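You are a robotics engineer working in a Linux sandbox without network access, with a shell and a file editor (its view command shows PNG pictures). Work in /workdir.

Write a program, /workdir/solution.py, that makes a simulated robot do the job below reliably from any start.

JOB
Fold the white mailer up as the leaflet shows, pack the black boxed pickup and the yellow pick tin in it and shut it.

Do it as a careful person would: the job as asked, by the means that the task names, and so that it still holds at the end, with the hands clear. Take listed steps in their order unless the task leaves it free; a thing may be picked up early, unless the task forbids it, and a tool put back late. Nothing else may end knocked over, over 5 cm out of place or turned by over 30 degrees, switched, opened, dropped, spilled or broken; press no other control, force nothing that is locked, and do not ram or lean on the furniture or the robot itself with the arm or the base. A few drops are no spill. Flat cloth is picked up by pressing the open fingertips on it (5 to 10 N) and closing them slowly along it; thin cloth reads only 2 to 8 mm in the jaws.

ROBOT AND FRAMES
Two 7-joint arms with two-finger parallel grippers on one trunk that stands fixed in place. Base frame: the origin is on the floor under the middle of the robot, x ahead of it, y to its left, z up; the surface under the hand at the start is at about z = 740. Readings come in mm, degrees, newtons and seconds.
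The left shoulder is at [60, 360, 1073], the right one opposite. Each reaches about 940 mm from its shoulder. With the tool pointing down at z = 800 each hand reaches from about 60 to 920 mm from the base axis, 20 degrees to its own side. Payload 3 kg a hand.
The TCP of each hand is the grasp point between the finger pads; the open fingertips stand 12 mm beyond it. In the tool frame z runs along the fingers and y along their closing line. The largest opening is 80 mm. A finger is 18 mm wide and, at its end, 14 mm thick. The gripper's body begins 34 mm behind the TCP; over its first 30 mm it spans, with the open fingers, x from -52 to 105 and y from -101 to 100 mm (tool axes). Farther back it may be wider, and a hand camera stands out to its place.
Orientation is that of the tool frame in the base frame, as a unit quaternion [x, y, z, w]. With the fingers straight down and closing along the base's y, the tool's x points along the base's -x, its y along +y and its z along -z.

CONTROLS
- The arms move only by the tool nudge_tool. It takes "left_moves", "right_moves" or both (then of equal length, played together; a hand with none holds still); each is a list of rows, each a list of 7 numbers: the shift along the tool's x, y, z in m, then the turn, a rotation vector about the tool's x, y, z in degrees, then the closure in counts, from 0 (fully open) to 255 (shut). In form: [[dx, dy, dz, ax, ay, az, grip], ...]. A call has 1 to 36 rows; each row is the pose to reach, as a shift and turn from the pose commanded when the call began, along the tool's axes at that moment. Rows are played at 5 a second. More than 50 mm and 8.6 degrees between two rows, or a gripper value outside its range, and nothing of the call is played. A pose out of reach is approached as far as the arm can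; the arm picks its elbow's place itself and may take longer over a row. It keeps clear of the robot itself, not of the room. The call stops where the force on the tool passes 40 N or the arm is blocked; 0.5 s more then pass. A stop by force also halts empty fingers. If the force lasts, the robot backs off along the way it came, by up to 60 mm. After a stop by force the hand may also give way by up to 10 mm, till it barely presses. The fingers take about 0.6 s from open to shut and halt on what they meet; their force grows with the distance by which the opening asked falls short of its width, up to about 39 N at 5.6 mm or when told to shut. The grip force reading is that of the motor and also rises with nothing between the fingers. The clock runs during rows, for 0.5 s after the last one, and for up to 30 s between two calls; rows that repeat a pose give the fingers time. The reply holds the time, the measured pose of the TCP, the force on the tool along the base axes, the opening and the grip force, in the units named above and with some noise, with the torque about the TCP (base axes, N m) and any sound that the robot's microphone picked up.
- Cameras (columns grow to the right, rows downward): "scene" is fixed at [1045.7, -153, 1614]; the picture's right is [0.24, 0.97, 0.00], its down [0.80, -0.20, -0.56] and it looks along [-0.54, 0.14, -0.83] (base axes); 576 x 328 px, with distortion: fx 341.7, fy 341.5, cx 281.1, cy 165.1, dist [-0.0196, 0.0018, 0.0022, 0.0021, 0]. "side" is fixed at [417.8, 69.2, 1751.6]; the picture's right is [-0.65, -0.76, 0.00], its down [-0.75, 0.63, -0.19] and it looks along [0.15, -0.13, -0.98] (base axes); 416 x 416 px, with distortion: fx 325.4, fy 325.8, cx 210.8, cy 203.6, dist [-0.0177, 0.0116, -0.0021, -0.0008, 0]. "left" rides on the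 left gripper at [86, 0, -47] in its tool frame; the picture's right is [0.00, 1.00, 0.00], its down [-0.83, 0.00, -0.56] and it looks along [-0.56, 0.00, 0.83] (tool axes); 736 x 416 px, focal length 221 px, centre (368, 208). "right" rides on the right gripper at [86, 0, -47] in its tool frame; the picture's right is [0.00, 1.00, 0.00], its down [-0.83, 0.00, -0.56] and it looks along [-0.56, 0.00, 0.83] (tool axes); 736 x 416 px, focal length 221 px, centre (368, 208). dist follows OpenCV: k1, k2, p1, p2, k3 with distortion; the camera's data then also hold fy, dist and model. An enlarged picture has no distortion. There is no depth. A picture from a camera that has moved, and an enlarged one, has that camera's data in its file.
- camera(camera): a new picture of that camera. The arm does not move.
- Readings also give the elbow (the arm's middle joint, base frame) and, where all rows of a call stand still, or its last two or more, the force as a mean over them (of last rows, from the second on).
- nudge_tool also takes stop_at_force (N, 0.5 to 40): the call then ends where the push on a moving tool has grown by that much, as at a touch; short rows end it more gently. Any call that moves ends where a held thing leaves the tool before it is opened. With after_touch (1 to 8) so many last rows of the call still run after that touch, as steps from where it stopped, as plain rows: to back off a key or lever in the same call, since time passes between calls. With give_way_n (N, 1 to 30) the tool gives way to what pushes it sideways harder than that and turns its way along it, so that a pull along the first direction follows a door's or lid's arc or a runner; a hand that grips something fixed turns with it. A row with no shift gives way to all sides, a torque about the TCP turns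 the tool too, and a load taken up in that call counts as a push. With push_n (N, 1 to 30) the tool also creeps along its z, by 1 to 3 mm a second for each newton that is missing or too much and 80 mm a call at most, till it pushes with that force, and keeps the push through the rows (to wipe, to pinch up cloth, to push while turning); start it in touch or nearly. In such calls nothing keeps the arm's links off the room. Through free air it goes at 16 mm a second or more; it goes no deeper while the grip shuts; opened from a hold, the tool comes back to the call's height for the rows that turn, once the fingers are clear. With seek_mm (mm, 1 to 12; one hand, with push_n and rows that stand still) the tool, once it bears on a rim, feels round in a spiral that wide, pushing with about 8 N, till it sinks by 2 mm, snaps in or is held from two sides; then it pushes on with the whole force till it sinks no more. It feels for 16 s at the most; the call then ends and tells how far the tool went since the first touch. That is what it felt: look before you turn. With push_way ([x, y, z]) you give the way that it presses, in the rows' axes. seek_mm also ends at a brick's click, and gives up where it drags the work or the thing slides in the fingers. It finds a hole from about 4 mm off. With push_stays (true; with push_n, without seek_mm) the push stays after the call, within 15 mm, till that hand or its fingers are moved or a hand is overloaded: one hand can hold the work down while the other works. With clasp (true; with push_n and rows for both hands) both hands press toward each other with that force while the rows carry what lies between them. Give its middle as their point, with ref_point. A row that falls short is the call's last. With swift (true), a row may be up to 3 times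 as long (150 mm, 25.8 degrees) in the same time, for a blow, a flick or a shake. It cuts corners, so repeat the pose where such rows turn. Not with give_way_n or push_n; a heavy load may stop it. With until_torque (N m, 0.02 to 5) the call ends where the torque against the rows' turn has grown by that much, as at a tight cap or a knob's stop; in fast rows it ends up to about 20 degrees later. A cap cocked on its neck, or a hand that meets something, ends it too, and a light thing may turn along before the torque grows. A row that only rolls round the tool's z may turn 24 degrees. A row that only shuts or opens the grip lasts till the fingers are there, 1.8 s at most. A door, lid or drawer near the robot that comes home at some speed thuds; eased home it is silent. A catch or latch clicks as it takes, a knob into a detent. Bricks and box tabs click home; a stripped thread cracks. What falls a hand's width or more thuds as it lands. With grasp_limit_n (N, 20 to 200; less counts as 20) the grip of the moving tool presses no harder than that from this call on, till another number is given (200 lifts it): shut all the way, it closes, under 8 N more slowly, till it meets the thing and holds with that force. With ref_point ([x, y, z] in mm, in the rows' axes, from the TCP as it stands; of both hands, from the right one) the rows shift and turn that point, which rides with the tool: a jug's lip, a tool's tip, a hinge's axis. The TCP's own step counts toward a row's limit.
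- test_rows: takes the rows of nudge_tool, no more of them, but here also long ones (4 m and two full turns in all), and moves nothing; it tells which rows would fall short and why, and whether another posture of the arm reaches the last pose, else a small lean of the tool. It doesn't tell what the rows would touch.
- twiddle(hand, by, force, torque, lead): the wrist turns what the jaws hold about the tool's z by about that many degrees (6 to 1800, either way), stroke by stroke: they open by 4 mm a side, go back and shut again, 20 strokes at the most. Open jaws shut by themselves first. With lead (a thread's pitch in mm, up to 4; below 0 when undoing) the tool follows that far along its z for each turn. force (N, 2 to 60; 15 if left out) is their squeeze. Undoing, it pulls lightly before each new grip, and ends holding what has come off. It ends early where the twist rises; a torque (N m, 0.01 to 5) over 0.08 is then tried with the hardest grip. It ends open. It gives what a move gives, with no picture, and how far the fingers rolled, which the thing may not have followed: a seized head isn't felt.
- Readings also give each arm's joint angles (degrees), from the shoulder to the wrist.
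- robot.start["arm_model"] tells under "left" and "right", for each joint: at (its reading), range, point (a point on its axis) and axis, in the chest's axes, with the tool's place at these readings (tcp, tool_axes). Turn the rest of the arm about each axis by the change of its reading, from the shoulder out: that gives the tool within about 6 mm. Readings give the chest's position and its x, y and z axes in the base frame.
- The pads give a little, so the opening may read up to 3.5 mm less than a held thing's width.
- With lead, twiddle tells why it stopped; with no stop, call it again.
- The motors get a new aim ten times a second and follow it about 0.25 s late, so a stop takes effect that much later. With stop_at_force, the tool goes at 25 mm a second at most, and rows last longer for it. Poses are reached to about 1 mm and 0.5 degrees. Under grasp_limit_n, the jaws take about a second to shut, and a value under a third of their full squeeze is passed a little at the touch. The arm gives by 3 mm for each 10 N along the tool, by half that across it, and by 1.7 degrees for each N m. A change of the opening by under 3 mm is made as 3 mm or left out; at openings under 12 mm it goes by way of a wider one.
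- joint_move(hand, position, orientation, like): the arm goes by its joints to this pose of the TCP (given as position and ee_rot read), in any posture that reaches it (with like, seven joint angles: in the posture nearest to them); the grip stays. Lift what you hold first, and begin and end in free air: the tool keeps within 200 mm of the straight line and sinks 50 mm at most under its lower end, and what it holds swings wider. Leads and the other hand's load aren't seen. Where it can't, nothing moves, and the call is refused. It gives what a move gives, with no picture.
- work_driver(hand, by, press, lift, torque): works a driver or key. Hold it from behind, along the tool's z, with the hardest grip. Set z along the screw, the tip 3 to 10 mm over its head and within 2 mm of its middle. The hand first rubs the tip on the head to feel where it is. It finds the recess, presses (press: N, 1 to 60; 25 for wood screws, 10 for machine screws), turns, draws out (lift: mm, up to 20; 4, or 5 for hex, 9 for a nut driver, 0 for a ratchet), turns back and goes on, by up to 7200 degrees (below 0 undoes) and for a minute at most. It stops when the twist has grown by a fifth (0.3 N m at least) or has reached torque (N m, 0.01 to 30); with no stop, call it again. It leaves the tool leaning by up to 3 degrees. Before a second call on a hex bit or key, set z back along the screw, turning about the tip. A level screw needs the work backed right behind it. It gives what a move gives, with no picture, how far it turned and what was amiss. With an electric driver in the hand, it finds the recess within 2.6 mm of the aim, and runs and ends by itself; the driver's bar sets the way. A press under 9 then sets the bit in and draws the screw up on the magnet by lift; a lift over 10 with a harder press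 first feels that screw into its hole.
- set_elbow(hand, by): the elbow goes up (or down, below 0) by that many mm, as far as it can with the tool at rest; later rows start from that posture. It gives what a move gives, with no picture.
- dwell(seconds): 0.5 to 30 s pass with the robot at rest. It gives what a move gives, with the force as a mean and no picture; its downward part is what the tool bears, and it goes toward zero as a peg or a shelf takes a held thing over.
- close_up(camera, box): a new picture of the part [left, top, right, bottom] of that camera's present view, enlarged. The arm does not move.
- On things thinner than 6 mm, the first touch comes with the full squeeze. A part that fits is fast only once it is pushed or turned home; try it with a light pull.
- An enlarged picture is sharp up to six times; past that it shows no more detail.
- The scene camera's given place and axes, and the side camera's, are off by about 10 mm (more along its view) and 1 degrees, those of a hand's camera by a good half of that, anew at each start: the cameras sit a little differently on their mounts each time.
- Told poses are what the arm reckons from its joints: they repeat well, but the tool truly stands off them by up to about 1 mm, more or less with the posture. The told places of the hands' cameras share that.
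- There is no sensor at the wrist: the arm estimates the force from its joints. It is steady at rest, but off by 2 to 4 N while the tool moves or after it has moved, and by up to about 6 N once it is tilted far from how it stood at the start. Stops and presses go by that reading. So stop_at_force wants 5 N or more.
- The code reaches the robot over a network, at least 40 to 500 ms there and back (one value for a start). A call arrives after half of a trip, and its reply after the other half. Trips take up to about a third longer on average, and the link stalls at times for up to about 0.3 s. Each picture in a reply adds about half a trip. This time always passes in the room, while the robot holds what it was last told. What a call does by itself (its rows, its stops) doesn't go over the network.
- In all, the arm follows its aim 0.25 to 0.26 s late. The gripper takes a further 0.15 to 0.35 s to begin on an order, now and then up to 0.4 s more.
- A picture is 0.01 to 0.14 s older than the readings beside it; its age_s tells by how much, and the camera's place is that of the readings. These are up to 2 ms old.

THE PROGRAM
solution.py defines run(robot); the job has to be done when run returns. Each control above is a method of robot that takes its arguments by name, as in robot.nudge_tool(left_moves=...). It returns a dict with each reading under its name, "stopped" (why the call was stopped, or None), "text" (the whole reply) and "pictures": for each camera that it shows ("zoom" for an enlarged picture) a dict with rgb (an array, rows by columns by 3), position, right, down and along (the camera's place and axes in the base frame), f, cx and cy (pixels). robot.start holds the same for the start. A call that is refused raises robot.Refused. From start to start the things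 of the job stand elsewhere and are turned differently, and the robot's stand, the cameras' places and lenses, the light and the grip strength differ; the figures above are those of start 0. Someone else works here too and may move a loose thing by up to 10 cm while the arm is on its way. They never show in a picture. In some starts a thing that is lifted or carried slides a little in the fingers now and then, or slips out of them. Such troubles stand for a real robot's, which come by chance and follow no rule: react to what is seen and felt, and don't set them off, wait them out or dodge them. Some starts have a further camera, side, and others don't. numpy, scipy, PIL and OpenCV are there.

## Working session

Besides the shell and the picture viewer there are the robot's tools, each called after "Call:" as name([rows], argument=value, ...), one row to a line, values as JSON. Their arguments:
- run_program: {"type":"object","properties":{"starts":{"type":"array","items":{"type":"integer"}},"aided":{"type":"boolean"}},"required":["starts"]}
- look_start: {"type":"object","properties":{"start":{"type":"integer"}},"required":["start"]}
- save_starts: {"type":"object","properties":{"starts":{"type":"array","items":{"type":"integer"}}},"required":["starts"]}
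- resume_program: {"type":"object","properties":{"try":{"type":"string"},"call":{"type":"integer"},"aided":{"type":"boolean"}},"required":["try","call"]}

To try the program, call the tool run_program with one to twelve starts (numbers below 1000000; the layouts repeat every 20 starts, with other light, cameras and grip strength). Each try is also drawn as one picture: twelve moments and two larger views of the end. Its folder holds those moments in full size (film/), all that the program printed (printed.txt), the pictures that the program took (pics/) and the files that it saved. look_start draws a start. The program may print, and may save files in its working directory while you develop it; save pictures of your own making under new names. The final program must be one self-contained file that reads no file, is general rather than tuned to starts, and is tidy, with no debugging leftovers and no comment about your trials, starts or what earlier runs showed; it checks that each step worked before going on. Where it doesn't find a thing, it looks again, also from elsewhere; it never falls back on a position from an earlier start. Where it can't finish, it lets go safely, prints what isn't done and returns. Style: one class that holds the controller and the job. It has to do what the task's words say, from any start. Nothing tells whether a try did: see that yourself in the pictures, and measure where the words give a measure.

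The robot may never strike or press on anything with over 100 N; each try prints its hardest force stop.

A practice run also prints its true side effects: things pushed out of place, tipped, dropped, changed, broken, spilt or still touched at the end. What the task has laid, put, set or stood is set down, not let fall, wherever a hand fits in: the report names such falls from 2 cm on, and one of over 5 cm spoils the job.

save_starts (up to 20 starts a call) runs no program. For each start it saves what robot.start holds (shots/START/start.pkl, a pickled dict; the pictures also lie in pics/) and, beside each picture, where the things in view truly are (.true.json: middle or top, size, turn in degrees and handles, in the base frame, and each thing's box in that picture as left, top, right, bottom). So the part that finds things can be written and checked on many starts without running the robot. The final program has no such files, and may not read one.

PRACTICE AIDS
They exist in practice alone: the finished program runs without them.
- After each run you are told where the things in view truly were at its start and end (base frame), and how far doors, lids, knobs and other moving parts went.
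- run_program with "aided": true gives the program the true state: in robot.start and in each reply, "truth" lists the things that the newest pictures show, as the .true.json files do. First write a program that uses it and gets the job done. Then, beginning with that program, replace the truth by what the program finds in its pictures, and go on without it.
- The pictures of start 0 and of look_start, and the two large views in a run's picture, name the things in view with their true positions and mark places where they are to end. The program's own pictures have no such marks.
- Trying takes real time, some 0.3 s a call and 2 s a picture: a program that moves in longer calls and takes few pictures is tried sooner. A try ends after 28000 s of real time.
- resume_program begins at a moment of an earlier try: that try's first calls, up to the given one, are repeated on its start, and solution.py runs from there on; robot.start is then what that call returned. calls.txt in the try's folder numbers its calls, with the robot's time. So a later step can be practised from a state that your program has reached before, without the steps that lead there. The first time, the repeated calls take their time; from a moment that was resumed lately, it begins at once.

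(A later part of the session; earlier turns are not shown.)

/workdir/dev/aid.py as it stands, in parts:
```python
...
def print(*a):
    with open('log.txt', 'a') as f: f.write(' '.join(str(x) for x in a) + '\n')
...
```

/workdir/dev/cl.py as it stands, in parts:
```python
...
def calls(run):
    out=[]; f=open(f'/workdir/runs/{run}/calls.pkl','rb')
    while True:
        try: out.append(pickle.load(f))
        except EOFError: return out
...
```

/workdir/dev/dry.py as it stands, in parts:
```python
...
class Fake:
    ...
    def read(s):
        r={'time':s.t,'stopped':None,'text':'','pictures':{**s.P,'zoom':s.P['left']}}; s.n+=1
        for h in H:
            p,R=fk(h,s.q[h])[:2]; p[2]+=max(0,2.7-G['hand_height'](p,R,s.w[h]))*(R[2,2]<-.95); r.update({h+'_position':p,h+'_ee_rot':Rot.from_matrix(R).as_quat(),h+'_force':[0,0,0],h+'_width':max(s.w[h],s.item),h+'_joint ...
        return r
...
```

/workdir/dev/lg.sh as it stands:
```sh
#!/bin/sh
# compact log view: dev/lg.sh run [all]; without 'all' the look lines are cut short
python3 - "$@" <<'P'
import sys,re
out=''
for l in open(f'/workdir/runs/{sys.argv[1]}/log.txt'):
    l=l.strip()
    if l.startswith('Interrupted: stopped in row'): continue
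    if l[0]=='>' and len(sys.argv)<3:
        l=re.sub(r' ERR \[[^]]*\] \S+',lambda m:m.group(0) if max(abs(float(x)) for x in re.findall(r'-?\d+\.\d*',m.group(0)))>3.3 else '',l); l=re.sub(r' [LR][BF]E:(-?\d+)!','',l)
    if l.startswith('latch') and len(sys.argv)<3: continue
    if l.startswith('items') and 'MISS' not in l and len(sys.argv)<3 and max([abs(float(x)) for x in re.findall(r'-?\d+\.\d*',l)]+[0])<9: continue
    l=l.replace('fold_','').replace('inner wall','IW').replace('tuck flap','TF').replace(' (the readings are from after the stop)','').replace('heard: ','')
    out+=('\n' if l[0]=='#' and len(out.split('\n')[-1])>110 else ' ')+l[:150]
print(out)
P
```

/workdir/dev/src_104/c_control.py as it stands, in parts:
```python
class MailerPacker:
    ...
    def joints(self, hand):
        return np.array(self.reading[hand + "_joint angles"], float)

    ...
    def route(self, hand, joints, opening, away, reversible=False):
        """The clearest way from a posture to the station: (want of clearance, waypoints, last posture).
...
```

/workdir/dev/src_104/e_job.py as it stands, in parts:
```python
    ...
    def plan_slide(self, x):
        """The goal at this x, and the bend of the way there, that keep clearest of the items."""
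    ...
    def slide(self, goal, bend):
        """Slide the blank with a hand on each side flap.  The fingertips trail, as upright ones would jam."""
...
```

```bash
cd /workdir && cp -r src dev/src_105 && cat src/a_geometry.py | sed -n 95,375p
```

```text
    d = np.maximum(boxes[:, ::2] - points[:, None], points[:, None] - boxes[:, 1::2])
    return (np.linalg.norm(np.maximum(d, 0), axis=2) + np.minimum(d.max(2), 0)).min(1)


# ---------------------------------------------------------------- the hands

TIP = vec(0, 0, 11.6)
HALF_FINGER, FINGER = 8.7, 13.5
CAMERA = vec(86, 0, -47)
GRIP = {PICKUP: vec(0, -8), TIN: vec(0, 0)}  # where an item is gripped, from its middle
GRIP_ATTITUDE = lean(vec(0, -1), 8) @ downward(vec(0, -1))
HAND_BODY = np.array([
    [-20, 20, -103, 103, -100, -34], [-32, 32, -100, 100, -112, -85], [-53, -20, -18, 18, -82, -42],
    [72, 112, -15, 15, -82, -46], [20, 72, -10, 10, -95, -70],
    [-40, 40, -40, 40, -260, -100], [-25, 25, 40, 90, -155, -115]], float)


def hand_boxes(opening):
    """The hand as boxes in the tool frame."""
    y = opening / 2
    return np.vstack([HAND_BODY, [
        [-10, 10, y, y + 22, -34, -10], [-10, 10, -y - 22, -y, -34, -10],
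        [-HALF_FINGER, HALF_FINGER, y, y + FINGER, -10, TIP[2]],
        [-HALF_FINGER, HALF_FINGER, -y - FINGER, -y, -10, TIP[2]]]])


@lru_cache(maxsize=None)
def hand_points(opening):
    """Points along the edges of the hand's boxes, for a whole number of mm of opening."""
    points = []
    for box in hand_boxes(opening):
        grid = np.meshgrid(*[span(box[2 * i], box[2 * i + 1], 18) for i in range(3)])
        grid = np.stack(grid, -1).reshape(-1, 3)
        points.append(grid[(np.isclose(grid, box[::2]) | np.isclose(grid, box[1::2])).sum(1) >= 2])
    return np.vstack(points)


def hand_height(position, rotation, opening):
    """Height of the hand's lowest point over the table."""
    return (hand_points(round(opening)) @ rotation[2]).min() + position[2] - TABLE


def leading_corner(rotation, direction):
    """The point of the shut fingertips (tool frame) that leads along a direction."""
    d = np.clip(30 * rotation.T @ direction, -1, 1)
    return TIP + vec(HALF_FINGER * d[0], FINGER * d[1])


# ---------------------------------------------------------------- the arms

JOINT_RANGE = np.array([[-164, 164], [-99, 99], [-164, 164], [35, 174], [-164, 164], [-33, 179], [-209, 119]])
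JOINT_POINTS = np.array([[0, 0, 0], [0, 0, 0], [0, 0, 316], [82.5, 0, 316], [0, 0, 700], [0, 0, 700], [-88, 0, 807]])
SHOULDER = {hand: vec(60, -360 * SIDE[hand], 1073) for hand in HANDS}
LINK_BALLS = [  # joint that carries them, first and last middle on the left arm, number, radius
    (3, (82.5, 0, 316), (0, 0, 407), 3, 60), (4, (0, 0, 407), (0, 0, 487), 3, 55),
    (4, (0, -60, 527), (0, -85, 700), 6, 45), (5, (0, 0, 700), (-88, 0, 700), 3, 52),
    (5, (-88, 0, 662), (-88, 0, 727), 2, 45), (6, (-88, 0, 757), (-88, 0, 797), 2, 45)]
BALL_MIDDLES = {hand: [(joint, np.linspace(a, b, n) * [1, -SIDE[hand], 1]) for joint, a, b, n, _ in LINK_BALLS]
                for hand in HANDS}
BALL_RADIUS = np.concatenate([[radius] * n for *_, n, radius in LINK_BALLS])
FOREARM = 12  # so many of the balls make up the forearm


def arm_frames(hand, joints):
    """Tool position and rotation, the joints' points and axes, and the links' frames."""
    rotation, shift = np.eye(3), SHOULDER[hand]
    points, axes, links = [], [], []
    for i, (point, angle) in enumerate(zip(JOINT_POINTS, joints)):
        axis = vec(0, 1) if i % 2 else SIDE[hand] * UP
        points.append(rotation @ point + shift)
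        axes.append(rotation @ axis)
        rotation = rotation @ turn(axis, angle)
        shift = points[-1] - rotation @ point
        links.append((rotation, shift))
    return rotation @ vec(-88, 0, 907) + shift, rotation, np.array(points), np.array(axes), links


def arm_shape(hand, joints):
    """Tool position and rotation, and the middles of the balls that stand for the links."""
    position, rotation, _, _, links = arm_frames(hand, joints)
    return position, rotation, np.vstack([m @ links[i][0].T + links[i][1] for i, m in BALL_MIDDLES[hand]])


def track(hand, joints, position, rotation):
    """The joint angles after a short move of the tool, with the least change as the robot does it."""
    for _ in range(3):
        tool, attitude, points, axes, _ = arm_frames(hand, joints)
        error = np.r_[(position - tool) / 1000, 0.3 * cv2.Rodrigues(rotation @ attitude.T)[0].ravel()]
        if np.abs(error).max() < 2e-4:
            break
        jacobian = np.vstack([np.cross(axes, tool - points).T / 1000, 0.3 * axes.T])
        joints = joints + np.degrees(jacobian.T @ np.linalg.solve(jacobian @ jacobian.T + 1e-5 * np.eye(6), error))
    return joints


def joint_slack(joints):
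    return np.minimum(joints - JOINT_RANGE[:, 0], JOINT_RANGE[:, 1] - joints).min()


def postures(hand, position, rotation):
    """(joint angles, the elbow's swivel outward) for the postures that reach a pose."""
    side = SIDE[hand]
    reach = position - SHOULDER[hand]
    bearing = np.degrees(np.arctan2(reach[1], reach[0]))
    heading = np.degrees(np.arctan2(-rotation[1, 0], -rotation[0, 0]))
    first = np.array([bearing * side, 20, 0, 125, 0, 35, ((bearing - heading) * side + 225) % 360 - 225])
    start, goal = arm_frames(hand, first)[:2], (position, rotation)
    for pose in blend(start, goal, fractions(start, goal, 80, 20)) + [goal]:
        first = track(hand, first, *pose)
    if np.linalg.norm(arm_frames(hand, first)[0] - position) > 2:
        return []
    found = []
    for way in (1, -1):
        joints, drift = first, vec(way, 0) @ np.eye(3, 7)
        for i in range(26):
            tool, _, points, axes, _ = arm_frames(hand, joints)
            line, elbow = unit(points[4] - points[0]), points[3] - points[0]
            above = unit(UP - line * line[2])
            swivel = np.degrees(np.arctan2(-side * elbow @ cross(above, line), elbow @ above))
            wrapped = np.r_[joints[:6], (joints[6] + 225) % 360 - 225]
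            if not -30 < swivel < 80:
                if i:
                    break
            elif joint_slack(wrapped) > 3 and all(np.abs(wrapped - other).max() > 9 for other, _ in found):
                found.append((wrapped, swivel))
            free = np.linalg.svd(np.vstack([np.cross(axes, tool - points).T / 1000, axes.T]))[2][-1]
            drift = free * np.sign(free @ drift)
            joints = track(hand, joints + 14 * drift, position, rotation)
    return found


def courses(hand, poses):
    """For each posture that can go on through all poses: its start, slack, swivel and shapes.

    The slack is small where a joint nears its end or has to race.
    """
    found = []
    for start, swivel in postures(hand, *poses[0][:2]):
        joints, slack, shapes = start, joint_slack(start), [arm_shape(hand, start)]
        for a, b in zip(poses, poses[1:]):
            for pose in blend(a, b, fractions(a, b, 60, 15)):
                before, joints = joints, track(hand, joints, *pose)
                slack = min(slack, joint_slack(joints), 45 - np.abs(joints - before).max())
            shapes.append(arm_shape(hand, joints))
        if all(np.linalg.norm(shape[0] - pose[0]) < 2 for shape, pose in zip(shapes, poses)):
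            found.append((start, slack, swivel, shapes))
    return found


def cramp(hand, position):
    """How much too near to its shoulder a place is for a hand that points down."""
    return max(0, 325 - np.linalg.norm((position - SHOULDER[hand])[:2]))


def forearm_gap(a, b):
    """The least gap between either arm's forearm and the other arm, for two arm shapes."""
    gaps = []
    for (_, _, balls), (position, rotation, others) in ((a, b), (b, a)):
        balls, radius = balls[:FOREARM], BALL_RADIUS[:FOREARM]
        gaps.append((box_distances(HAND_BODY[:5], (balls - position) @ rotation) - radius).min() + 10)
        gaps.append((np.linalg.norm(balls[:, None] - others, axis=2) - radius[:, None] - BALL_RADIUS).min())
    return min(gaps)


def hand_gap(a, b):
    """The least gap between the hands at two poses."""
    if np.linalg.norm(a[0] - b[0]) > 400:
        return np.inf
    return min(box_distance(hand_boxes(q[2]), (hand_points(round(p[2])) @ p[1].T + p[0] - q[0]) @ q[1])
               for p, q in ((a, b), (b, a)))


def course_merit(course, other_shape):
    _, slack, swivel, shapes = course
    gap = min(forearm_gap(shape, other_shape) for shape in shapes)
    return min(gap - 25, 3 * (slack - 4), 45) - 0.1 * abs(swivel - 20)


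# ---------------------------------------------------------------- the mailer

def build_panels():
    """name: (parent, the crease's distance from the middle, outward direction, outline when flat)."""
    def mirror(outline, su, sv=1):
        return [(su * u, sv * v) for u, v in outline]

    def across_u(half):
        return half + mirror(half[::-1], -1)

    def across_v(half):
        return half + mirror(half[::-1], 1, -1)

    panels = {
        "base": (None, 0, vec(0, 0), across_u([(88, -54), (88, 54)])),
        "front wall": ("base", 54, vec(0, -1), across_u([(4, -102.8), (8.7, -106.6), (10.5, -112.5),
                                                         (85.2, -112.5), (85.2, -54)])),
        "back wall": ("base", 54, vec(0, 1), across_u([(85.2, 54), (85.2, 113)])),
        "lid": ("back wall", 113, vec(0, 1), across_u([(77.4, 113), (77.4, 217)])),
        "tuck flap": ("lid", 217, vec(0, 1), across_u([(72.3, 217), (72.3, 245), (69, 257.5), (59.8, 266.7),
                                                       (47.3, 270)]))}
    ear = [(85, 57), (130.5, 57), (134.5, 61), (134.5, 96), (110, 109), (85, 111)]
    wing = [(77.4, 114), (88, 116), (100, 125), (110, 135), (126.5, 158), (126.5, 193), (77.4, 210)]
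    for name, side in SIDE.items():
        for part, parent, crease, outline in (
                ("front ear", "front wall", 85, mirror(ear, 1, -1)),
                ("back ear", "back wall", 85, ear),
                ("lid wing", "lid", 77.4, wing),
                ("outer wall", "base", 88, across_v([(88, 55.3), (147.3, 55.3)])),
                ("wall top", f"{name} outer wall", 147.3, across_v([(147.3, 51.3), (154.3, 51.3)])),
                ("inner wall", f"{name} wall top", 154.3, across_v([(154.3, 51.3), (210.7, 48.3)]))):
            panels[f"{name} {part}"] = (parent, crease, vec(side, 0), mirror(outline, side))
    return panels


PANELS = build_panels()
HINGES = list(PANELS)[1:]


def side_wall(side):
    """The three hinges of a side wall, from the base outward."""
    return [f"{side} outer wall", f"{side} wall top", f"{side} inner wall"]


def panel_frames(angles):
    """Each panel's rotation and shift from where it lies flat, in the box frame."""
    frames = {"base": (np.eye(3), np.zeros(3))}
    for name in HINGES:
        parent, crease, outward, _ = PANELS[name]
        rotation, shift = frames[parent]
        fold = turn(cross(outward, UP), angles.get(name, 0))
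        pivot = crease * outward + UP * CARD / 2
        frames[name] = (rotation @ fold, shift + rotation @ (pivot - fold @ pivot))
    return frames


def sample_panels():
    """Points on the flat mailer: along the outlines (with their outward normals) and inside them."""
    rim, normals, rim_panel, inner, inner_panel = [], [], [], [], []
    for index, (_, _, _, outline) in enumerate(PANELS.values()):
        corners = np.array(outline, np.float32)
        sense = np.sign(cv2.contourArea(corners, True))
        for a, b in zip(corners, np.roll(corners, -1, 0)):
            count = int(np.linalg.norm(b - a) / 7) + 1
            rim += [vec(*(a + (b - a) * (i + 0.5) / count), CARD / 2) for i in range(count)]
            normals += [sense * unit(vec(b[1] - a[1], a[0] - b[0]))] * count
            rim_panel += [index] * count
        low, high = corners.min(0), corners.max(0)
        for u in np.arange(low[0] + 7, high[0] - 4, 14):
            for v in np.arange(low[1] + 7, high[1] - 4, 14):
                if cv2.pointPolygonTest(corners, (float(u), float(v)), True) > 3:
                    inner.append(vec(u, v, CARD / 2))
                    inner_panel.append(index)
    return map(np.array, (rim, normals, rim_panel, inner, inner_panel))


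RIM, RIM_NORMAL, RIM_PANEL, INNER, INNER_PANEL = sample_panels()


def stacked_frames(angles, origin, axes):
    """The rotations and shifts of all panels as arrays, for a box frame with this origin and these axes."""
    rotations, shifts = map(np.array, zip(*panel_frames(angles).values()))
    return axes @ rotations, shifts @ axes.T + origin


def place(frames, points, panels):
    """Where points of the flat mailer are, given the frames of their panels."""
    return np.einsum("nij,nj->ni", frames[0][panels], points) + frames[1][panels]


def card_points(angles, origin, axes):
    return place(stacked_frames(angles, origin, axes), np.vstack([RIM, INNER]), np.r_[RIM_PANEL, INNER_PANEL])


def item_outline(name):
    """The outline of an item seen from above, about its middle."""
    length, width, _ = ITEM_SIZE[name]
    if name == TIN:
        return np.array([vec(cos(a), sin(a)) * length / 2 for a in range(0, 360, 15)])
    corners = np.array([vec(1, 1), vec(-1, 1), vec(-1, -1), vec(1, -1)]) * vec(length, width) / 2
    return np.vstack([np.linspace(a, b, 7)[1:] for a, b in zip(corners, np.roll(corners, 1, 0))])
```

```bash
cd /workdir && sh dev/lg.sh 105_start59 | sed -n 1,6p; grep SHORT runs/105_start59/log.txt runs/104_start50/log.txt; PYTHONPATH=dev python3 - <<'P'
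from cl import *
for run,ns in (('105_start59',(152,153,154,155,156,157,158,159,160,181,182,203,204,205,206,207,208,209,210,211)),('104_start50',(159,160,181,182,203,204,205,206,207))):
    for c in calls(run):
        if c['n'] in ns:
            r=c['reply']; R=Rotation.from_quat(r['right_ee_rot']).as_matrix()
            print(c['n'],c['control'][:5],[k[0] for k in c['kw'] if 'moves' in k],np.array(r['right_position']),'x',R[:,0].round(2)*10,'q',np.array(r['right_joint angles']).round(),'el',np.array(r['right_elbow']).round())
P
```

```text
 >1 357,-112,-58  q0.96 ERR [-5.9  1.7] -0.3 >2 362,-112,-59  q0.96 table 182..636 (card 210..625) [array([701. ,  66.4]), array([ 635.3, -348.4])]
#15 slide [ 312.7 -130. ] >5 323,-131,-83  q0.96 #40 slide [ 312.7 -130. ] >6 317,-131,-88  q1.00 #65 curl TF >7 312,-131,-88 TF=15 q1.00
#83 curl TF >8 307,-132,-88 TF=24 q1.00 #102 crease_front_wall >9 305,-132,-88 FW=24 LFE=3 q1.00 #124 back_wall >10 305,-133,-88 FW=18 BW=87 lid=7 LFE=-0 LBE=-9 RBE=-9 q0.93
#155 slide [ 460.7 -120. ] SHORT 160 right hand out of reach, approached as far as the arm can: row 8 (row 8: the arm would meet the robot's body; short by 9.0 mm and 0.0 degree Interrupted: a pose was out of reach >12 306,-134,-88  q0.95
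#177 slide [ 460.7 -120. ] SHORT 182 right hand out of reach, approached as far as the arm can: row 8 (row 8: the arm would meet the robot's body; short by 12.0 mm and 0.0 degre Interrupted: a pose was out of reach >14 307,-133,-89  q0.96
#199 slide [ 460.7 -120. ] >16 457,-121,-89 BW=81 q0.81 #224 front_wall >17 460,-122,-89 FW=87 LFE=-11 RFE=-10 q0.80
runs/105_start59/log.txt:  SHORT 160 right hand out of reach, approached as far as the arm can: row 8 (row 8: the arm would meet the robot's body; short by 9.0 mm and 0.0 degrees)
runs/105_start59/log.txt:  SHORT 182 right hand out of reach, approached as far as the arm can: row 8 (row 8: the arm would meet the robot's body; short by 12.0 mm and 0.0 degrees)
runs/104_start50/log.txt:  SHORT 160 right hand out of reach, approached as far as the arm can: row 9 (row 9: the arm would meet the robot's body; short by 12.0 mm and 0.0 degrees)
runs/104_start50/log.txt:  SHORT 182 right hand out of reach, approached as far as the arm can: row 9 (row 9: the arm would meet the robot's body; short by 12.0 mm and 0.0 degrees)
152 joint [] [ 307.5 -393.9 1062.7] x [-10.   0.  -0.] q [ 40. -76. -39. 164. -38.  89.  30.] el [-128. -587. 1214.]
153 dwell [] [ 307.6 -393.7 1062.8] x [-10.   0.  -0.] q [ 40. -75. -39. 163. -38.  89.  30.] el [-128. -587. 1215.]Traceback (most recent call last):
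  File "<stdin>", line 5, in <module>
KeyError: 'right_ee_rot'
```

```bash
cd /workdir && PYTHONPATH=dev python3 - <<'P'
from cl import *
for run,ns in (('105_start59',(156,157,158,159,160,181,182,203,204,205,206,207,208,209,210,211)),('104_start50',(159,160,181,182,203,204,205,206,207))):
    for c in calls(run):
        if c['n'] in ns and 'right_ee_rot' in c['reply']:
            r=c['reply']; R=Rotation.from_quat(r['right_ee_rot']).as_matrix()
            print(c['n'],c['control'][:5],[k[0] for k in c['kw'] if 'moves' in k],np.array(r['right_position']),'x',R[:,0].round(2)*10,'q',np.array(r['right_joint angles']).round(),'el',np.array(r['right_elbow']).round(), len(c['kw'].get('right_moves',[])))
P
grep -l "robot's body" runs/*/log.txt runs/*/printed.txt 2>/dev/null | head -20; grep -n "SLIDE_SPOTS" src/*.py | head -3
```

```text
156 joint [] [ 307.9 -393.4 1062.9] x [-10.   0.   0.] q [ 40. -75. -39. 163. -38.  88.  30.] el [-127. -587. 1215.] 0
157 nudge ['l'] [ 307.6 -393.5 1062.8] x [-10.   0.  -0.] q [ 40. -75. -39. 163. -37.  88.  30.] el [-127. -587. 1215.] 0
158 nudge ['l'] [ 307.6 -393.6 1062.9] x [-10.   0.  -0.] q [ 40. -75. -39. 163. -37.  88.  30.] el [-127. -587. 1215.] 0
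159 joint [] [ 570.4 -433.7  862.9] x [-9.6 -0.3  2.6] q [-72.  50.  70. 119. -52.  71.  26.] el [ 215. -582. 1256.] 0
160 nudge ['r'] [ 294.3 -385.4  789. ] x [-9.7 -0.3  2.6] q [-34.   1.  27. 174. -12.  20.   3.] el [ 148. -375. 1387.] 17
181 joint [] [ 569.7 -433.8  862.3] x [-9.7 -0.2  2.6] q [-76.  62.  78. 118. -62.  80.  31.] el [ 207. -620. 1206.] 0
182 nudge ['r'] [ 294.4 -386.4  789.7] x [-9.7 -0.2  2.6] q [-51.   1.  43. 174. -14.  20.   4.] el [ 146. -378. 1387.] 17
203 joint [] [ 569.8 -433.4  862.6] x [-9.7 -0.2  2.6] q [-67.  41.  64. 120. -44.  65.  22.] el [ 219. -550. 1286.] 0
204 nudge ['r'] [ 274.4 -262.8  764.2] x [-9.7 -0.2  2.6] q [ 95.  21. -54. 168.  64.  28. -24.] el [ 113. -199. 1352.] 22
205 nudge ['r'] [ 274.9 -262.   757.3] x [-9.7 -0.2  2.6] q [ 92.  23. -51. 166.  67.  28. -27.] el [ 117. -188. 1345.] 8
206 nudge ['l', 'r'] [ 275.  -261.9  757.1] x [-9.6 -0.2  2.6] q [ 92.  23. -51. 166.  66.  29. -26.] el [ 117. -187. 1344.] 3
207 nudge ['l', 'r'] [ 298.3 -260.4  756.9] x [-9.6 -0.2  2.7] q [ 90.  25. -52. 163.  63.  31. -26.] el [ 125. -179. 1337.] 10
208 nudge ['l', 'r'] [ 323.5 -258.2  757.1] x [-9.6 -0.2  2.6] q [ 87.  28. -52. 159.  61.  34. -26.] el [ 134. -172. 1330.] 10
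209 nudge ['l', 'r'] [ 348.9 -255.3  757.1] x [-9.6 -0.1  2.6] q [ 85.  30. -53. 155.  60.  37. -25.] el [ 143. -163. 1320.] 10
210 nudge ['l', 'r'] [ 374.3 -252.8  757. ] x [-9.7 -0.1  2.6] q [ 82.  33. -52. 151.  58.  39. -25.] el [ 153. -158. 1312.] 10
211 nudge ['l', 'r'] [ 399.2 -250.4  757.1] x [-9.7 -0.1  2.6] q [ 80.  36. -52. 147.  57.  42. -24.] el [ 163. -150. 1301.] 10
159 joint [] [ 569.9 -351.4  862.5] x [-9.7 -0.2  2.6] q [-66.  51.  71. 120. -50.  69.  33.] el [ 240. -566. 1252.] 0
160 nudge ['r'] [ 286.1 -288.3  789. ] x [-9.7 -0.2  2.6] q [-15.   2.  32. 174.  13.  19.   4.] el [ 147. -337. 1387.] 18
181 joint [] [ 569.6 -351.2  862.4] x [-9.7 -0.1  2.6] q [-69.  63.  78. 119. -59.  78.  39.] el [ 238. -601. 1203.] 0
182 nudge ['r'] [ 286.8 -289.1  788.6] x [-9.7 -0.1  2.6] q [-14.   2.  32. 174.  12.  19.   4.] el [ 147. -338. 1387.] 18
203 joint [] [ 570.4 -351.3  862.3] x [-9.7 -0.   2.6] q [ 60.  39. -62. 122.  40.  62. -27.] el [ 238. -199. 1294.] 0
204 nudge ['r'] [ 270.4 -165.7  764.2] x [-9.7 -0.   2.6] q [106.  24. -53. 160.  69.  34. -13.] el [  75. -175. 1342.] 18
205 nudge ['r'] [ 270.8 -164.9  757.3] x [-9.7 -0.   2.6] q [104.  26. -51. 159.  71.  35. -15.] el [  76. -166. 1335.] 8
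206 nudge ['l', 'r'] [ 270.6 -165.1  757. ] x [-9.7 -0.   2.5] q [104.  26. -51. 159.  71.  34. -15.] el [  76. -165. 1335.] 3
207 nudge ['l', 'r'] [ 277.5 -165.8  757.3] x [-9.7 -0.   2.6] q [104.  26. -51. 159.  70.  35. -15.] el [  79. -163. 1333.] 10
runs/101_start38/log.txt
runs/104_start50/log.txt
runs/105_start59/log.txt
src/a_geometry.py:26:SLIDE_SPOTS = [(-182, 182), (-182, 120), (-120, 182), (-120, 120), (-182, 55), (-55, 182)]  # u of the two hands
src/e_job.py:61:        pairs = [pair for pair in SLIDE_SPOTS if flat or min(np.abs(pair)) > 100]
```

```bash
cd /workdir && cat dev/dry.py dev/dryall.sh dev/mk.sh; cat src/d_look.py
```

```text
"fake robot: python3 dev/dry.py [starts]; runs solution.py (mk.sh truth) kinematically"
import sys,os,pickle,json,glob,time,numpy as np
os.chdir('/workdir'); G={}; exec(open('solution.py').read(),G); G['DRY']=True; Rot=G['Rotation']; H=G['HANDS']; fk=G['arm_frames']; track=G['track']
class Fake:
    class Refused(Exception): pass
    def __init__(s,n):
        d=pickle.load(open(f'shots/{n}/start.pkl','rb')); s.q={h:np.array(d[h+'_joint angles']) for h in H}; s.w={h:80 for h in H}; s.g={h:0 for h in H}; s.t=0; s.n=0; s.P=d['pictures']; s.item=0
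        s.cmd={h:fk(h,s.q[h])[:2] for h in H}
        s.start={**s.read(),'pictures':s.P,'truth':[t for f in glob.glob(f'shots/{n}/pics/*.true.json') for t in json.load(open(f))['things']]}
    def read(s):
        r={'time':s.t,'stopped':None,'text':'','pictures':{**s.P,'zoom':s.P['left']}}; s.n+=1
        for h in H:
            p,R=fk(h,s.q[h])[:2]; p[2]+=max(0,2.7-G['hand_height'](p,R,s.w[h]))*(R[2,2]<-.95); r.update({h+'_position':p,h+'_ee_rot':Rot.from_matrix(R).as_quat(),h+'_force':[0,0,0],h+'_width':max(s.w[h],s.item),h+'_joint angles':s.q[h],h+'_grip_force':s.g[h]})
        return r
    def nudge_tool(s,**kw):
        if 'grasp_limit_n' in kw: s.item=0 if kw['grasp_limit_n']>100 else [s.w[h]-27 for h in H if h+'_moves' in kw][0]; s.g=dict.fromkeys(H,0)
        for h in H:
            p0,R0=s.cmd[h]; w0=s.w[h]
            for r in kw.get(h+'_moves',[]):
                s.cmd[h]=(p0+R0@np.array(r[:3])*1000,R0@Rot.from_rotvec(r[3:6],degrees=True).as_matrix()); s.q[h]=track(h,s.q[h],*s.cmd[h]); s.w[h]=80*(1-r[6]/255); s.t+=.2
            s.g[h]=10*(3<w0-s.w[h]<5)
            if np.linalg.norm(fk(h,s.q[h])[0]-s.cmd[h][0])>3: G['print']('  UNREACHED',h)
        s.t+=.7; return s.read()
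    def joint_move(s,hand,position,orientation,like):
        s.cmd[hand]=(np.array(position),Rot.from_quat(orientation).as_matrix()); s.q[hand]=track(hand,np.array(like),*s.cmd[hand]); s.t+=3; return s.read()
    def dwell(s,seconds): s.t+=seconds; return s.read()
    def camera(s,**k): return s.read()
    close_up=camera
for n in map(int,sys.argv[1:] or range(20)):
    out=[]; G['print']=lambda *a:out.append(' '.join(str(x) for x in a)); f=Fake(n); t=time.process_time()
    G['run'](f)
    if 'ALL' not in os.environ: out=[x.strip() for x in out if x[0]!='#' and x[:3]!='END' or 'slide' in x]
    print(n,'t=%.0f calls=%d cpu=%.0f'%(f.t,f.n,time.process_time()-t),*['\n   '+x[:130] for x in out[:int(os.environ.get('N',10))]],flush=True)
cd /workdir; sh dev/mk.sh see && (N=${N:-8} timeout 560 python3 dev/dry.py 0 1 2 3 4 5 6 7 8 9 > /tmp/d1.txt & N=${N:-8} timeout 560 python3 dev/dry.py 10 11 12 13 14 15 16 17 18 19 > /tmp/d2.txt; wait; cat /tmp/d1.txt /tmp/d2.txt | grep -v '#.* slide' | awk '/^[0-9]/{printf "\n%s %s",$1,$4;next}{$1=$1;printf " |%s",$0}')
#!/bin/bash
# mk.sh final | see   [extra file]
cd /workdir; cat src/a_geometry.py src/b_vision.py src/c_control.py src/d_look.py src/e_job.py > solution.py
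[ "$1" != final ] && cat dev/aid.py >> solution.py
[ -n "$2" ] && cat $2 >> solution.py
python3 -m py_compile solution.py
    # ------------------------------------------------------------ looking

    def lookout(self, hand, camera, away, tilt):
        """Put a hand's camera on a point, looking down and back against the level direction `away`."""
        rotation = lean(away, tilt) @ downward(away)
        pose = (camera - rotation @ CAMERA, rotation)
        if len(fractions(self.sent[hand], pose, 12, 3)) == 1:
            return
        other = arm_shape(OTHER[hand], self.joints(OTHER[hand]))
        options = courses(hand, [pose])
        if not options:
            raise RuntimeError(f"the {hand} camera does not get to its place")
        self.swing_arm(hand, *pose, max(options, key=lambda course: course_merit(course, other))[0])
        self.wait(0.5)

    def view(self, hand, points=None):
        """A picture of a hand's camera; with points, enlarged to the part that holds them."""
        position, rotation, _ = self.pose(hand)
        if points is None:
            picture = self.call("camera", camera=hand)["pictures"][hand]
        else:
            whole = self.robot.start["pictures"][hand]
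            camera = {"position": position + rotation @ CAMERA, "axes": CAMERA_AXES @ rotation.T,
                      "f": whole["f"], "centre": np.array([whole["cx"], whole["cy"]])}
            pixels = project(camera, points)
            size = np.array(whole["rgb"].shape[1::-1])
            half = size * np.clip(((np.ptp(pixels, axis=0) + 40) / size).max(), 0.55, 1) / 2
            middle = np.clip((pixels.min(0) + pixels.max(0)) / 2, half, size - half)
            box = np.array([middle - half, middle + half])
            picture = self.call("close_up", camera=hand, box=box.astype(int).ravel().tolist())["pictures"]["zoom"]
        return make_view(picture, hand, rotation, self.near, self.far)

    def overview(self, x, y=0, height=370):
        """Pictures of the whole table from the robot's side."""
        for hand in sorted(HANDS, key=lambda h: -SIDE[h] * self.sent[h][0][1]):
            self.lookout(hand, vec(x, y - 260 * SIDE[hand], TABLE + height), vec(-1, 0), 0)
        return [self.view(hand) for hand in HANDS]

    def side_views(self, hinges=(), shift=0, height=340):
        """Pictures of the mailer from its left and its right, with room for these hinges to be open."""
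        points = np.vstack([card_points(angles, self.origin, self.axes)
                            for angles in (self.angles, {**self.angles, **dict.fromkeys(hinges, 0)})])
        middle = self.origin + vec(shift + 60 * (self.angles["back wall"] < 45), 0, height)
        for hand, side in SIDE.items():
            self.lookout(hand, np.maximum(middle + side * vec(35, -300), vec(310, -np.inf)), vec(0, -side), 15)
        return [self.view(hand, points) for hand in HANDS]

    def corrected(self, views):
        return [remount(view, self.mount[view["hand"]]) for view in views]

    def state(self):
        return np.r_[self.origin[:2], self.yaw, [self.angles[name] for name in HINGES], *self.mount.values()]

    def adopt(self, views, state, least=0.55):
        """Believe a state if the pictures confirm enough of its outline.  Tells whether they do."""
        support = outline_support(views, state)
        if support < least:
            return False
        self.support = support
        self.origin, self.yaw = vec(*state[:2], TABLE), (state[2] + 270) % 360 - 270
        self.angles = dict(zip(HINGES, state[3:]))
        self.mount = dict(zip(HANDS, state[-12:].reshape(2, 6)))
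        return True

    def fit(self, views, hinges):
        """Fit the mailer's place and folds, with more and more doubt in what was expected."""
        expected = self.state()
        shifted = search_mailer(views, expected, 40, 5, np.arange(-16, 17, 4))
        best = fit_mailer(views, shifted, hinges)
        for start, doubted in ((expected, hinges), (None, HINGES), (expected, HINGES)):
            support = outline_support(views, best)
            if support > np.clip(self.support - 0.1, 0.66, 0.82):
                break
            other = fit_mailer(views, best if start is None else start, doubted)
            if likeness(views, other) > likeness(views, best) + 150 and outline_support(views, other) > support + 0.05:
                best = other
        return self.adopt(views, best)

    def locate_items(self, views, names):
        """Find items on the free table around the mailer, each in the view that shows it best."""
        views, frames = self.corrected(views), stacked_frames(self.angles, self.origin, self.axes)
        places = grid(vec((self.near + self.far) / 2, self.origin[1], TABLE), 620, 8)
        places = places[(places[:, 0] > self.near) & (places[:, 0] < self.far)]
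        for name in names:
            spots = []
            for view in views:
                beside = {**view, name: np.where(silhouette(view, frames), np.float32(0.3), view[name])}
                spots.append((*spot_item(beside, name, places), view))
            contrast, position, yaw, view = max(
                spots, key=lambda spot: spot[0] - np.linalg.norm(spot[1] - spot[3]["position"]) / 1000)
            if contrast > 0.5:
                self.items[name] = trace_item(view, name, position, yaw)

    def measure_table(self, views):
        """Find the table's near edge, and the first thing beyond the blank."""
        xs = np.arange(self.near - 120, self.far + 160, 2)
        places = np.array([[vec(x, self.origin[1] + y, TABLE) for y in range(-300, 301, 4)] for x in xs])
        seen, sharp = sharp_places(self.corrected(views), stacked_frames(self.angles, self.origin, self.axes), places)
        for position, _ in self.items.values():
            seen &= np.linalg.norm(places - position, axis=2) > 80
        seen, sharp = seen.sum(1), (sharp & seen).sum(1)
        edge = xs[((sharp > np.maximum(0.5 * seen, 20)) | (seen < 20)) & (xs < self.near + 60)]
        things = xs[((sharp > 5) | (seen < 50)) & (xs > self.far - 30)]
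        self.near = edge[-1] - 6 if len(edge) else xs[0]
        self.far = things[0] + 4 if len(things) else xs[-1]

    def survey(self):
        """Find the blank and the items, and learn from the blank how the cameras sit on their mounts."""
        for x, y, height in ((275, 0, 370), (275, 0, 430), (380, -60, 400), (230, 60, 400)):
            views = self.overview(x, y, height)
            rough = search_mailer(views, self.state(), 380, 14, np.arange(-180, 180, 8))
            if self.adopt(views, fit_mailer(views, rough, calibrate=True)):
                both = views + self.side_views()
                if self.adopt(both, fit_mailer(both, np.r_[self.state()[:-12], np.zeros(12)], calibrate=True), 0.7):
                    break
        else:
            raise RuntimeError("the mailer is not to be seen")
        sides = [self.view(hand) for hand in HANDS]
        stretch = card_points(self.angles, self.origin, self.axes)[:, 0]
        self.near, self.far = stretch.min(), stretch.max() + 5
        self.locate_items(views, list(ITEM_SIZE))
        self.measure_table(sides)
        if len(self.items) < len(ITEM_SIZE):
            self.find_items()

    def look(self, *hinges):
        """Measure the mailer's place and folds; the named hinges may be far from what is expected."""
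        if self.angles["back wall"] > 45:
            hinges += ("back wall", "tuck flap")
        for shift, height in ((0, 340), (-70, 390), (60, 390)):
            if self.fit(self.side_views(hinges, shift, height), hinges):
                return
            whole = [self.view(hand) for hand in HANDS]
            moved = search_mailer(whole, self.state(), 150, 8, np.arange(-48, 49, 8))
            if self.adopt(whole, fit_mailer(whole, moved, hinges)) and self.fit(self.side_views(hinges), hinges):
                return
        raise RuntimeError("the mailer is not to be seen as it should be")

    def find_items(self):
        """Look for the items that are still on the table, from further places if need be."""
        self.items = {}
        for shift, y, height in ((40, 0, 370), (150, -70, 400), (-20, 70, 420)):
            wanted = [name for name in ITEM_SIZE if name not in {*self.packed, *self.items}]
            if wanted:
                self.locate_items(self.overview(max(self.near + shift, 200), self.origin[1] + y, height), wanted)

    def shows_inside(self, view, name):
        """Whether a view from above shows an item in the box: the tin by its colour, the pickup by its print."""
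        view, = self.corrected([view])
        floor = np.array([[vec(u, v, 19) for u in range(-70, 71)] for v in range(-47, 48)])
        pixels = project(view, self.origin + floor @ self.axes.T)
        light, yellow = sample(view["light"], pixels), sample(view[TIN], pixels) > 0.5
        tin = cv2.morphologyEx(yellow.astype(np.uint8), cv2.MORPH_OPEN, np.ones((7, 7)))
        if name == TIN:
            return tin.sum() > 400
        letters = light > 1.35 * cv2.morphologyEx(light, cv2.MORPH_OPEN, np.ones((13, 13)))
        return np.sum(letters & (cv2.dilate(tin, np.ones((21, 21))) == 0)) > 450

    def lies_inside(self, name):
        """Look into the box from above, and from a second place if the item does not show."""
        self.lookout("left", vec(self.origin[0], self.origin[1] + 380, TABLE + 340), vec(0, 1), 0)
        for u in (60, 110):
            self.lookout("right", self.origin + self.axes @ vec(u, -15, 340), self.axes[:, 0], 0)
            if self.shows_inside(self.view("right", card_points(self.angles, self.origin, self.axes)), name):
                return True
        return False
```

```bash
cd /workdir && cat > dev/ds.py <<'P'
"from ds import *; b=dry_at(run, call): the planner on the fake robot, in the state of a try at that call"
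import sys,os,re
sys.path.insert(0,'/workdir/dev'); from cl import calls
src=open('/workdir/dev/dry.py').read().split('for n in map')[0]; exec(src); G['print']=print
globals().update({k:v for k,v in G.items() if k[0]!='_' and k not in ('calls','print')})
def dry_at(run,n):
    cs=[c for c in calls(run) if c['n']<=n]; r=[c['reply'] for c in cs if 'left_joint angles' in c['reply']][-1]
    f=Fake(int(re.findall(r'start(\d+)',run)[0])%20)
    for h in H: f.q[h]=np.array(r[h+'_joint angles']); f.w[h]=r[h+'_width']; f.cmd[h]=fk(h,f.q[h])[:2]
    f.start.update(f.read()); b=G['Dev'](f); b.__dict__.update(cs[-1]['state']); return b
P
PYTHONPATH=dev python3 - <<'P'
from ds import *
for run in ('105_start59','104_start50'):
    b=dry_at(run,155); route=b.route
    def told(hand,joints,opening,away,reversible=False):
        r=route(hand,joints,opening,away,reversible); print('  route',hand,joints.round(),'want %.1f'%r[0],r[1][0],r[1][2]); return r
    b.route=told
    b.slide(*b.plan_slide(460.7))
P
```

```text
Traceback (most recent call last):
  File "<stdin>", line 1, in <module>
  File "/workdir/dev/ds.py", line 4, in <module>
    src=open('/workdir/dev/dry.py').read().split('for n in map')[0]; exec(src); G['print']=print
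                                                                     ~~~~^^^^^
  File "<string>", line 3, in <module>
  File "<string>", line 13, in <module>
ModuleNotFoundError: No module named 'cv2'
```

```bash
cd /workdir; PYTHONPATH=dev:$PYTHONPATH python3 - <<'P'
from ds import *
for run in ('105_start59','104_start50'):
    b=dry_at(run,155); route=b.route
    def told(hand,joints,opening,away,reversible=False):
        r=route(hand,joints,opening,away,reversible); print('  route',hand,joints.round(),'want %.1f'%r[0],r[1][0],r[1][2]); return r
    b.route=told
    b.slide(*b.plan_slide(460.7))
P
```

```text
#0 slide [460.7 -20. ]
  route left [  0.  29.  41. 155. -30.   8.  70.] want 0.0 [263.6  35.7 765.7] [263.6 155.7 785. ]
  route right [-71.  46.  69. 166. -82.  53.  77.] want 1.9 [ 273.7 -266.   765.8] [ 277.7 -386.   785. ]
  route right [-79.  64.  71. 165. -90.  71.  78.] want 1.4 [ 273.7 -266.   765.8] [ 277.7 -386.   785. ]
  route right [-61.  30.  64. 167. -72.  37.  73.] want 4.5 [ 273.6 -266.   765.8] [ 277.7 -386.   785. ]
  route right [-82.  73.  71. 165. -93.  80.  78.] want 1.5 [ 273.7 -266.   765.8] [ 283.8 -565.9  785. ]
#0 slide [460.7 -20. ]
  route left [-45.  55.  64. 155. -77.  43.  91.] want 0.0 [266.6 117.5 764.8] [266.6 237.5 785. ]
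  route right [-59.  56.  68. 160. -79.  54.  85.] want 0.0 [ 270.8 -184.5  764.8] [ 270.8 -304.5  785. ]
```

```bash
cd /workdir && python3 dev/cl.py 105_start41 78 86 left FW TF; echo; python3 dev/cl.py 105_start41 103 112 left FW TF;  echo; python3 dev/cl.py 105_start41 124 140 right BW lid TF; echo; python3 dev/cl.py 104_start50 203 209 left BW;  python3 dev/cl.py 104_start50 205 209 right BW; PYTHONPATH=dev:$PYTHONPATH python3 - <<'P'
from cl import *
for c in calls('105_start41'):
    if c['n'] in (84,): print(c['kw'].keys(), c['reply']['stopped'], c['reply']['left_joint angles'])
P
```

```text
78 nudge l p [-22.2 -68.8  12.7] F [ 1.  -0.9  0.2] w78.5 g0.1 FW=0.0 
79 nudge l p [-21.5 -68.5   3.7] F [-0.2 -2.   0.5] w78.5 g0.3 FW=-0.0 STOP
80 nudge l p [-21.5 -68.5   3.5] F [-3.3 -3.5 12.4] w78.2 g0.0 FW=-0.0 
81 joint  p [-21.5 -68.5   3.5] F [-3.1 -3.8 12.8] w78.2 g0.1 FW=-0.0 
82 nudge r p [-21.4 -68.6   3.5] F [-3.4 -3.6 12.4] w78.2 g0.1 FW=-0.0 TF=17.2 
83 nudge r p [-21.2 -69.    3.5] F [-2.9 -4.7 12.8] w78.2 g0.1 FW=0.0 TF=20.7 
84 nudge r p [-21.4 -69.4   3.6] F [ 0.5 -3.   2.8] w78.2 g0.0 FW=0.0 TF=17.5 STOP
85 nudge r p [-21.3 -69.3   3.6] F [ 1.2 -2.5  1.4] w78.5 g0.1 FW=-0.0 TF=17.5 
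86 nudge r p [-21.2 -69.2   3.6] F [ 1.  -2.6  1.7] w78.5 g0.0 FW=-0.0 

103 nudge l p [-21.9 -69.1  12.7] F [ 0.5 -2.2 -0.4] w78.5 g0.1 FW=-0.0 
104 nudge l p [-21.9 -68.8   3.6] F [ 1.4 -2.1  0.1] w78.5 g0.1 FW=-0.0 STOP
105 nudge l p [-21.8 -68.8   3.4] F [-2.1 -3.6 12.4] w78.0 g0.0 FW=0.0 
106 joint  p [-21.8 -68.7   3.4] F [-2.  -3.3 11.6] w78.0 g0.1 FW=0.0 
107 nudge r p [-21.7 -68.7   3.4] F [-1.9 -3.4 12.4] w78.0 g0.1 FW=0.0 TF=17.5 
108 nudge r p [-21.4 -69.3   3.4] F [-0.7 -4.2 13. ] w78.2 g0.1 FW=0.0 TF=21.5 
109 nudge r p [-21.4 -69.3   3.6] F [-0.2 -3.9 12.4] w78.2 g0.2 FW=21.6 TF=25.1 
110 nudge r p [-21.3 -69.2   3.5] F [-0.4 -4.3 13.4] w78.2 g0.1 FW=41.8 TF=22.5 
111 dwell  p [-21.2 -69.2   3.5] F [-0.3 -4.3 13.4] w78.2 g0.0 FW=43.1 TF=21.6 
112 nudge r p [-21.1 -68.7   3.5] F [ 0.4 -2.2 12.3] w78.2 g0.0 FW=11.2 TF=20.6 

124 joint  p [203.8  92.7 305.9] F [-1.1 -3.1  2.8] w0.0 g29.8 BW=3.7 lid=2.2 TF=17.5 
125 nudge l p [203.8  92.9 305.8] F [-1.5 -3.3  2.3] w0.0 g30.2 BW=3.7 lid=2.2 TF=17.5 
126 nudge l p [203.9  92.8 305.8] F [-2.1 -2.9  2. ] w0.0 g30.4 BW=3.8 lid=2.2 TF=17.5 STOP
127 nudge l p [203.9  92.6 305.9] F [-2.2 -2.8  2.2] w0.0 g30.2 BW=3.8 lid=2.2 TF=17.5 
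128 joint  p [302.9 164.1 108.2] F [-1.8 -2.   1.3] w0.0 g30.5 BW=3.8 
129 nudge r p [-29.7 276.    5. ] F [-1.5 -3.9  1.9] w0.0 g30.4 BW=0.6 lid=-1.0 TF=1.2 
130 nudge r p [-30.1 267.9   5.6] F [-1.1 -1.   2.7] w0.0 g30.1 BW=0.8 lid=-1.3 TF=2.0 
131 nudge r p [-29.5 206.8 122.1] F [-0.4 -1.3  0.1] w0.0 g30.2 BW=2.0 lid=-0.1 TF=8.6 
132 nudge r p [-29.6 -59.1 143.5] F [-0.3 -2.7  1.8] w0.0 g29.9 BW=2.0 
133 nudge r p [ -30.1 -102.    90.8] F [-1.9 -3.  -0.2] w0.0 g30.5 BW=2.0 
134 nudge r p [-29.8  11.2  52.3] F [-1.3 -3.7  0.5] w0.0 g29.5 BW=2.0 lid=-0.1 
135 nudge r p [-29.8   2.5  41.5] F [-3.2 -3.2  1. ] w0.0 g30.3 BW=2.0 lid=-0.1 
136 dwell  p [-29.8   2.5  41.5] F [-3.3 -3.1  0.9] w0.0 g29.6 BW=2.0 lid=-0.1 
137 nudge r p [-29.8 -57.1 110.5] F [-1.8 -0.8 -0.6] w0.0 g30.5 BW=2.0 
138 nudge r p [-29.5  98.3 188.8] F [-0.6 -2.2  0. ] w0.0 g30.4 BW=2.0 lid=-0.1 TF=8.6 
139 nudge r p [303.5 163.1 109. ] F [-1.4 -3.4  0.5] w0.0 g30.6 BW=2.0 
140 nudge l p [303.1 163.3 108.9] F [-1.  -3.1 -0.1] w0.0 g30.3 BW=2.0 

203 joint  p [-188.1  -38.4    6. ] F [0.8 0.3 3.6] w0.0 g31.2 BW=85.9 
204 nudge r p [-188.   -38.4    6. ] F [0.7 1.6 2.6] w0.0 g30.9 
205 nudge r p [-188.1  -38.5    6. ] F [0.9 1.3 2.7] w0.0 g30.4 STOP
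206 nudge lr p [-188.   -38.4    5.7] F [0.3 0.2 8.4] w0.0 g30.5 
207 nudge lr p [-187.2  -29.6    6.6] F [1.8 1.6 2.7] w9.9 g0.1 STOP
208 nudge l p [-186.8  -30.1   19.2] F [0.7 1.4 0.8] w0.0 g0.1 
209 nudge l p [-300.4  260.6  112.7] F [0.7 0.1 1.9] w0.0 g0.0 BW=85.1 
205 nudge r p [113.4 -38.3   6.1] F [ 0.6 -0.3  0.8] w0.0 g32.8 STOP
206 nudge lr p [113.7 -38.4   5.8] F [-3.   0.4  7.1] w0.0 g32.6 
207 nudge lr p [114.4 -31.5   6.1] F [-1.4  0.2  1.6] w0.0 g32.4 STOP
208 nudge l p [114.7 -31.7   6.1] F [-0.8 -0.   0.8] w0.0 g32.9 
209 nudge l p [114.6 -31.5   6.1] F [-1.4  0.3  0.9] w0.0 g32.3 BW=85.1 
dict_keys(['right_moves']) stopped in row 4 (left hand): the force on the tool passed its limit at 40 N (the readings are from after the stop); the commanded pose is now the measured one [11.3, 29.3, 29.2, 143.0, -53.0, 17.6, 90.3]
```

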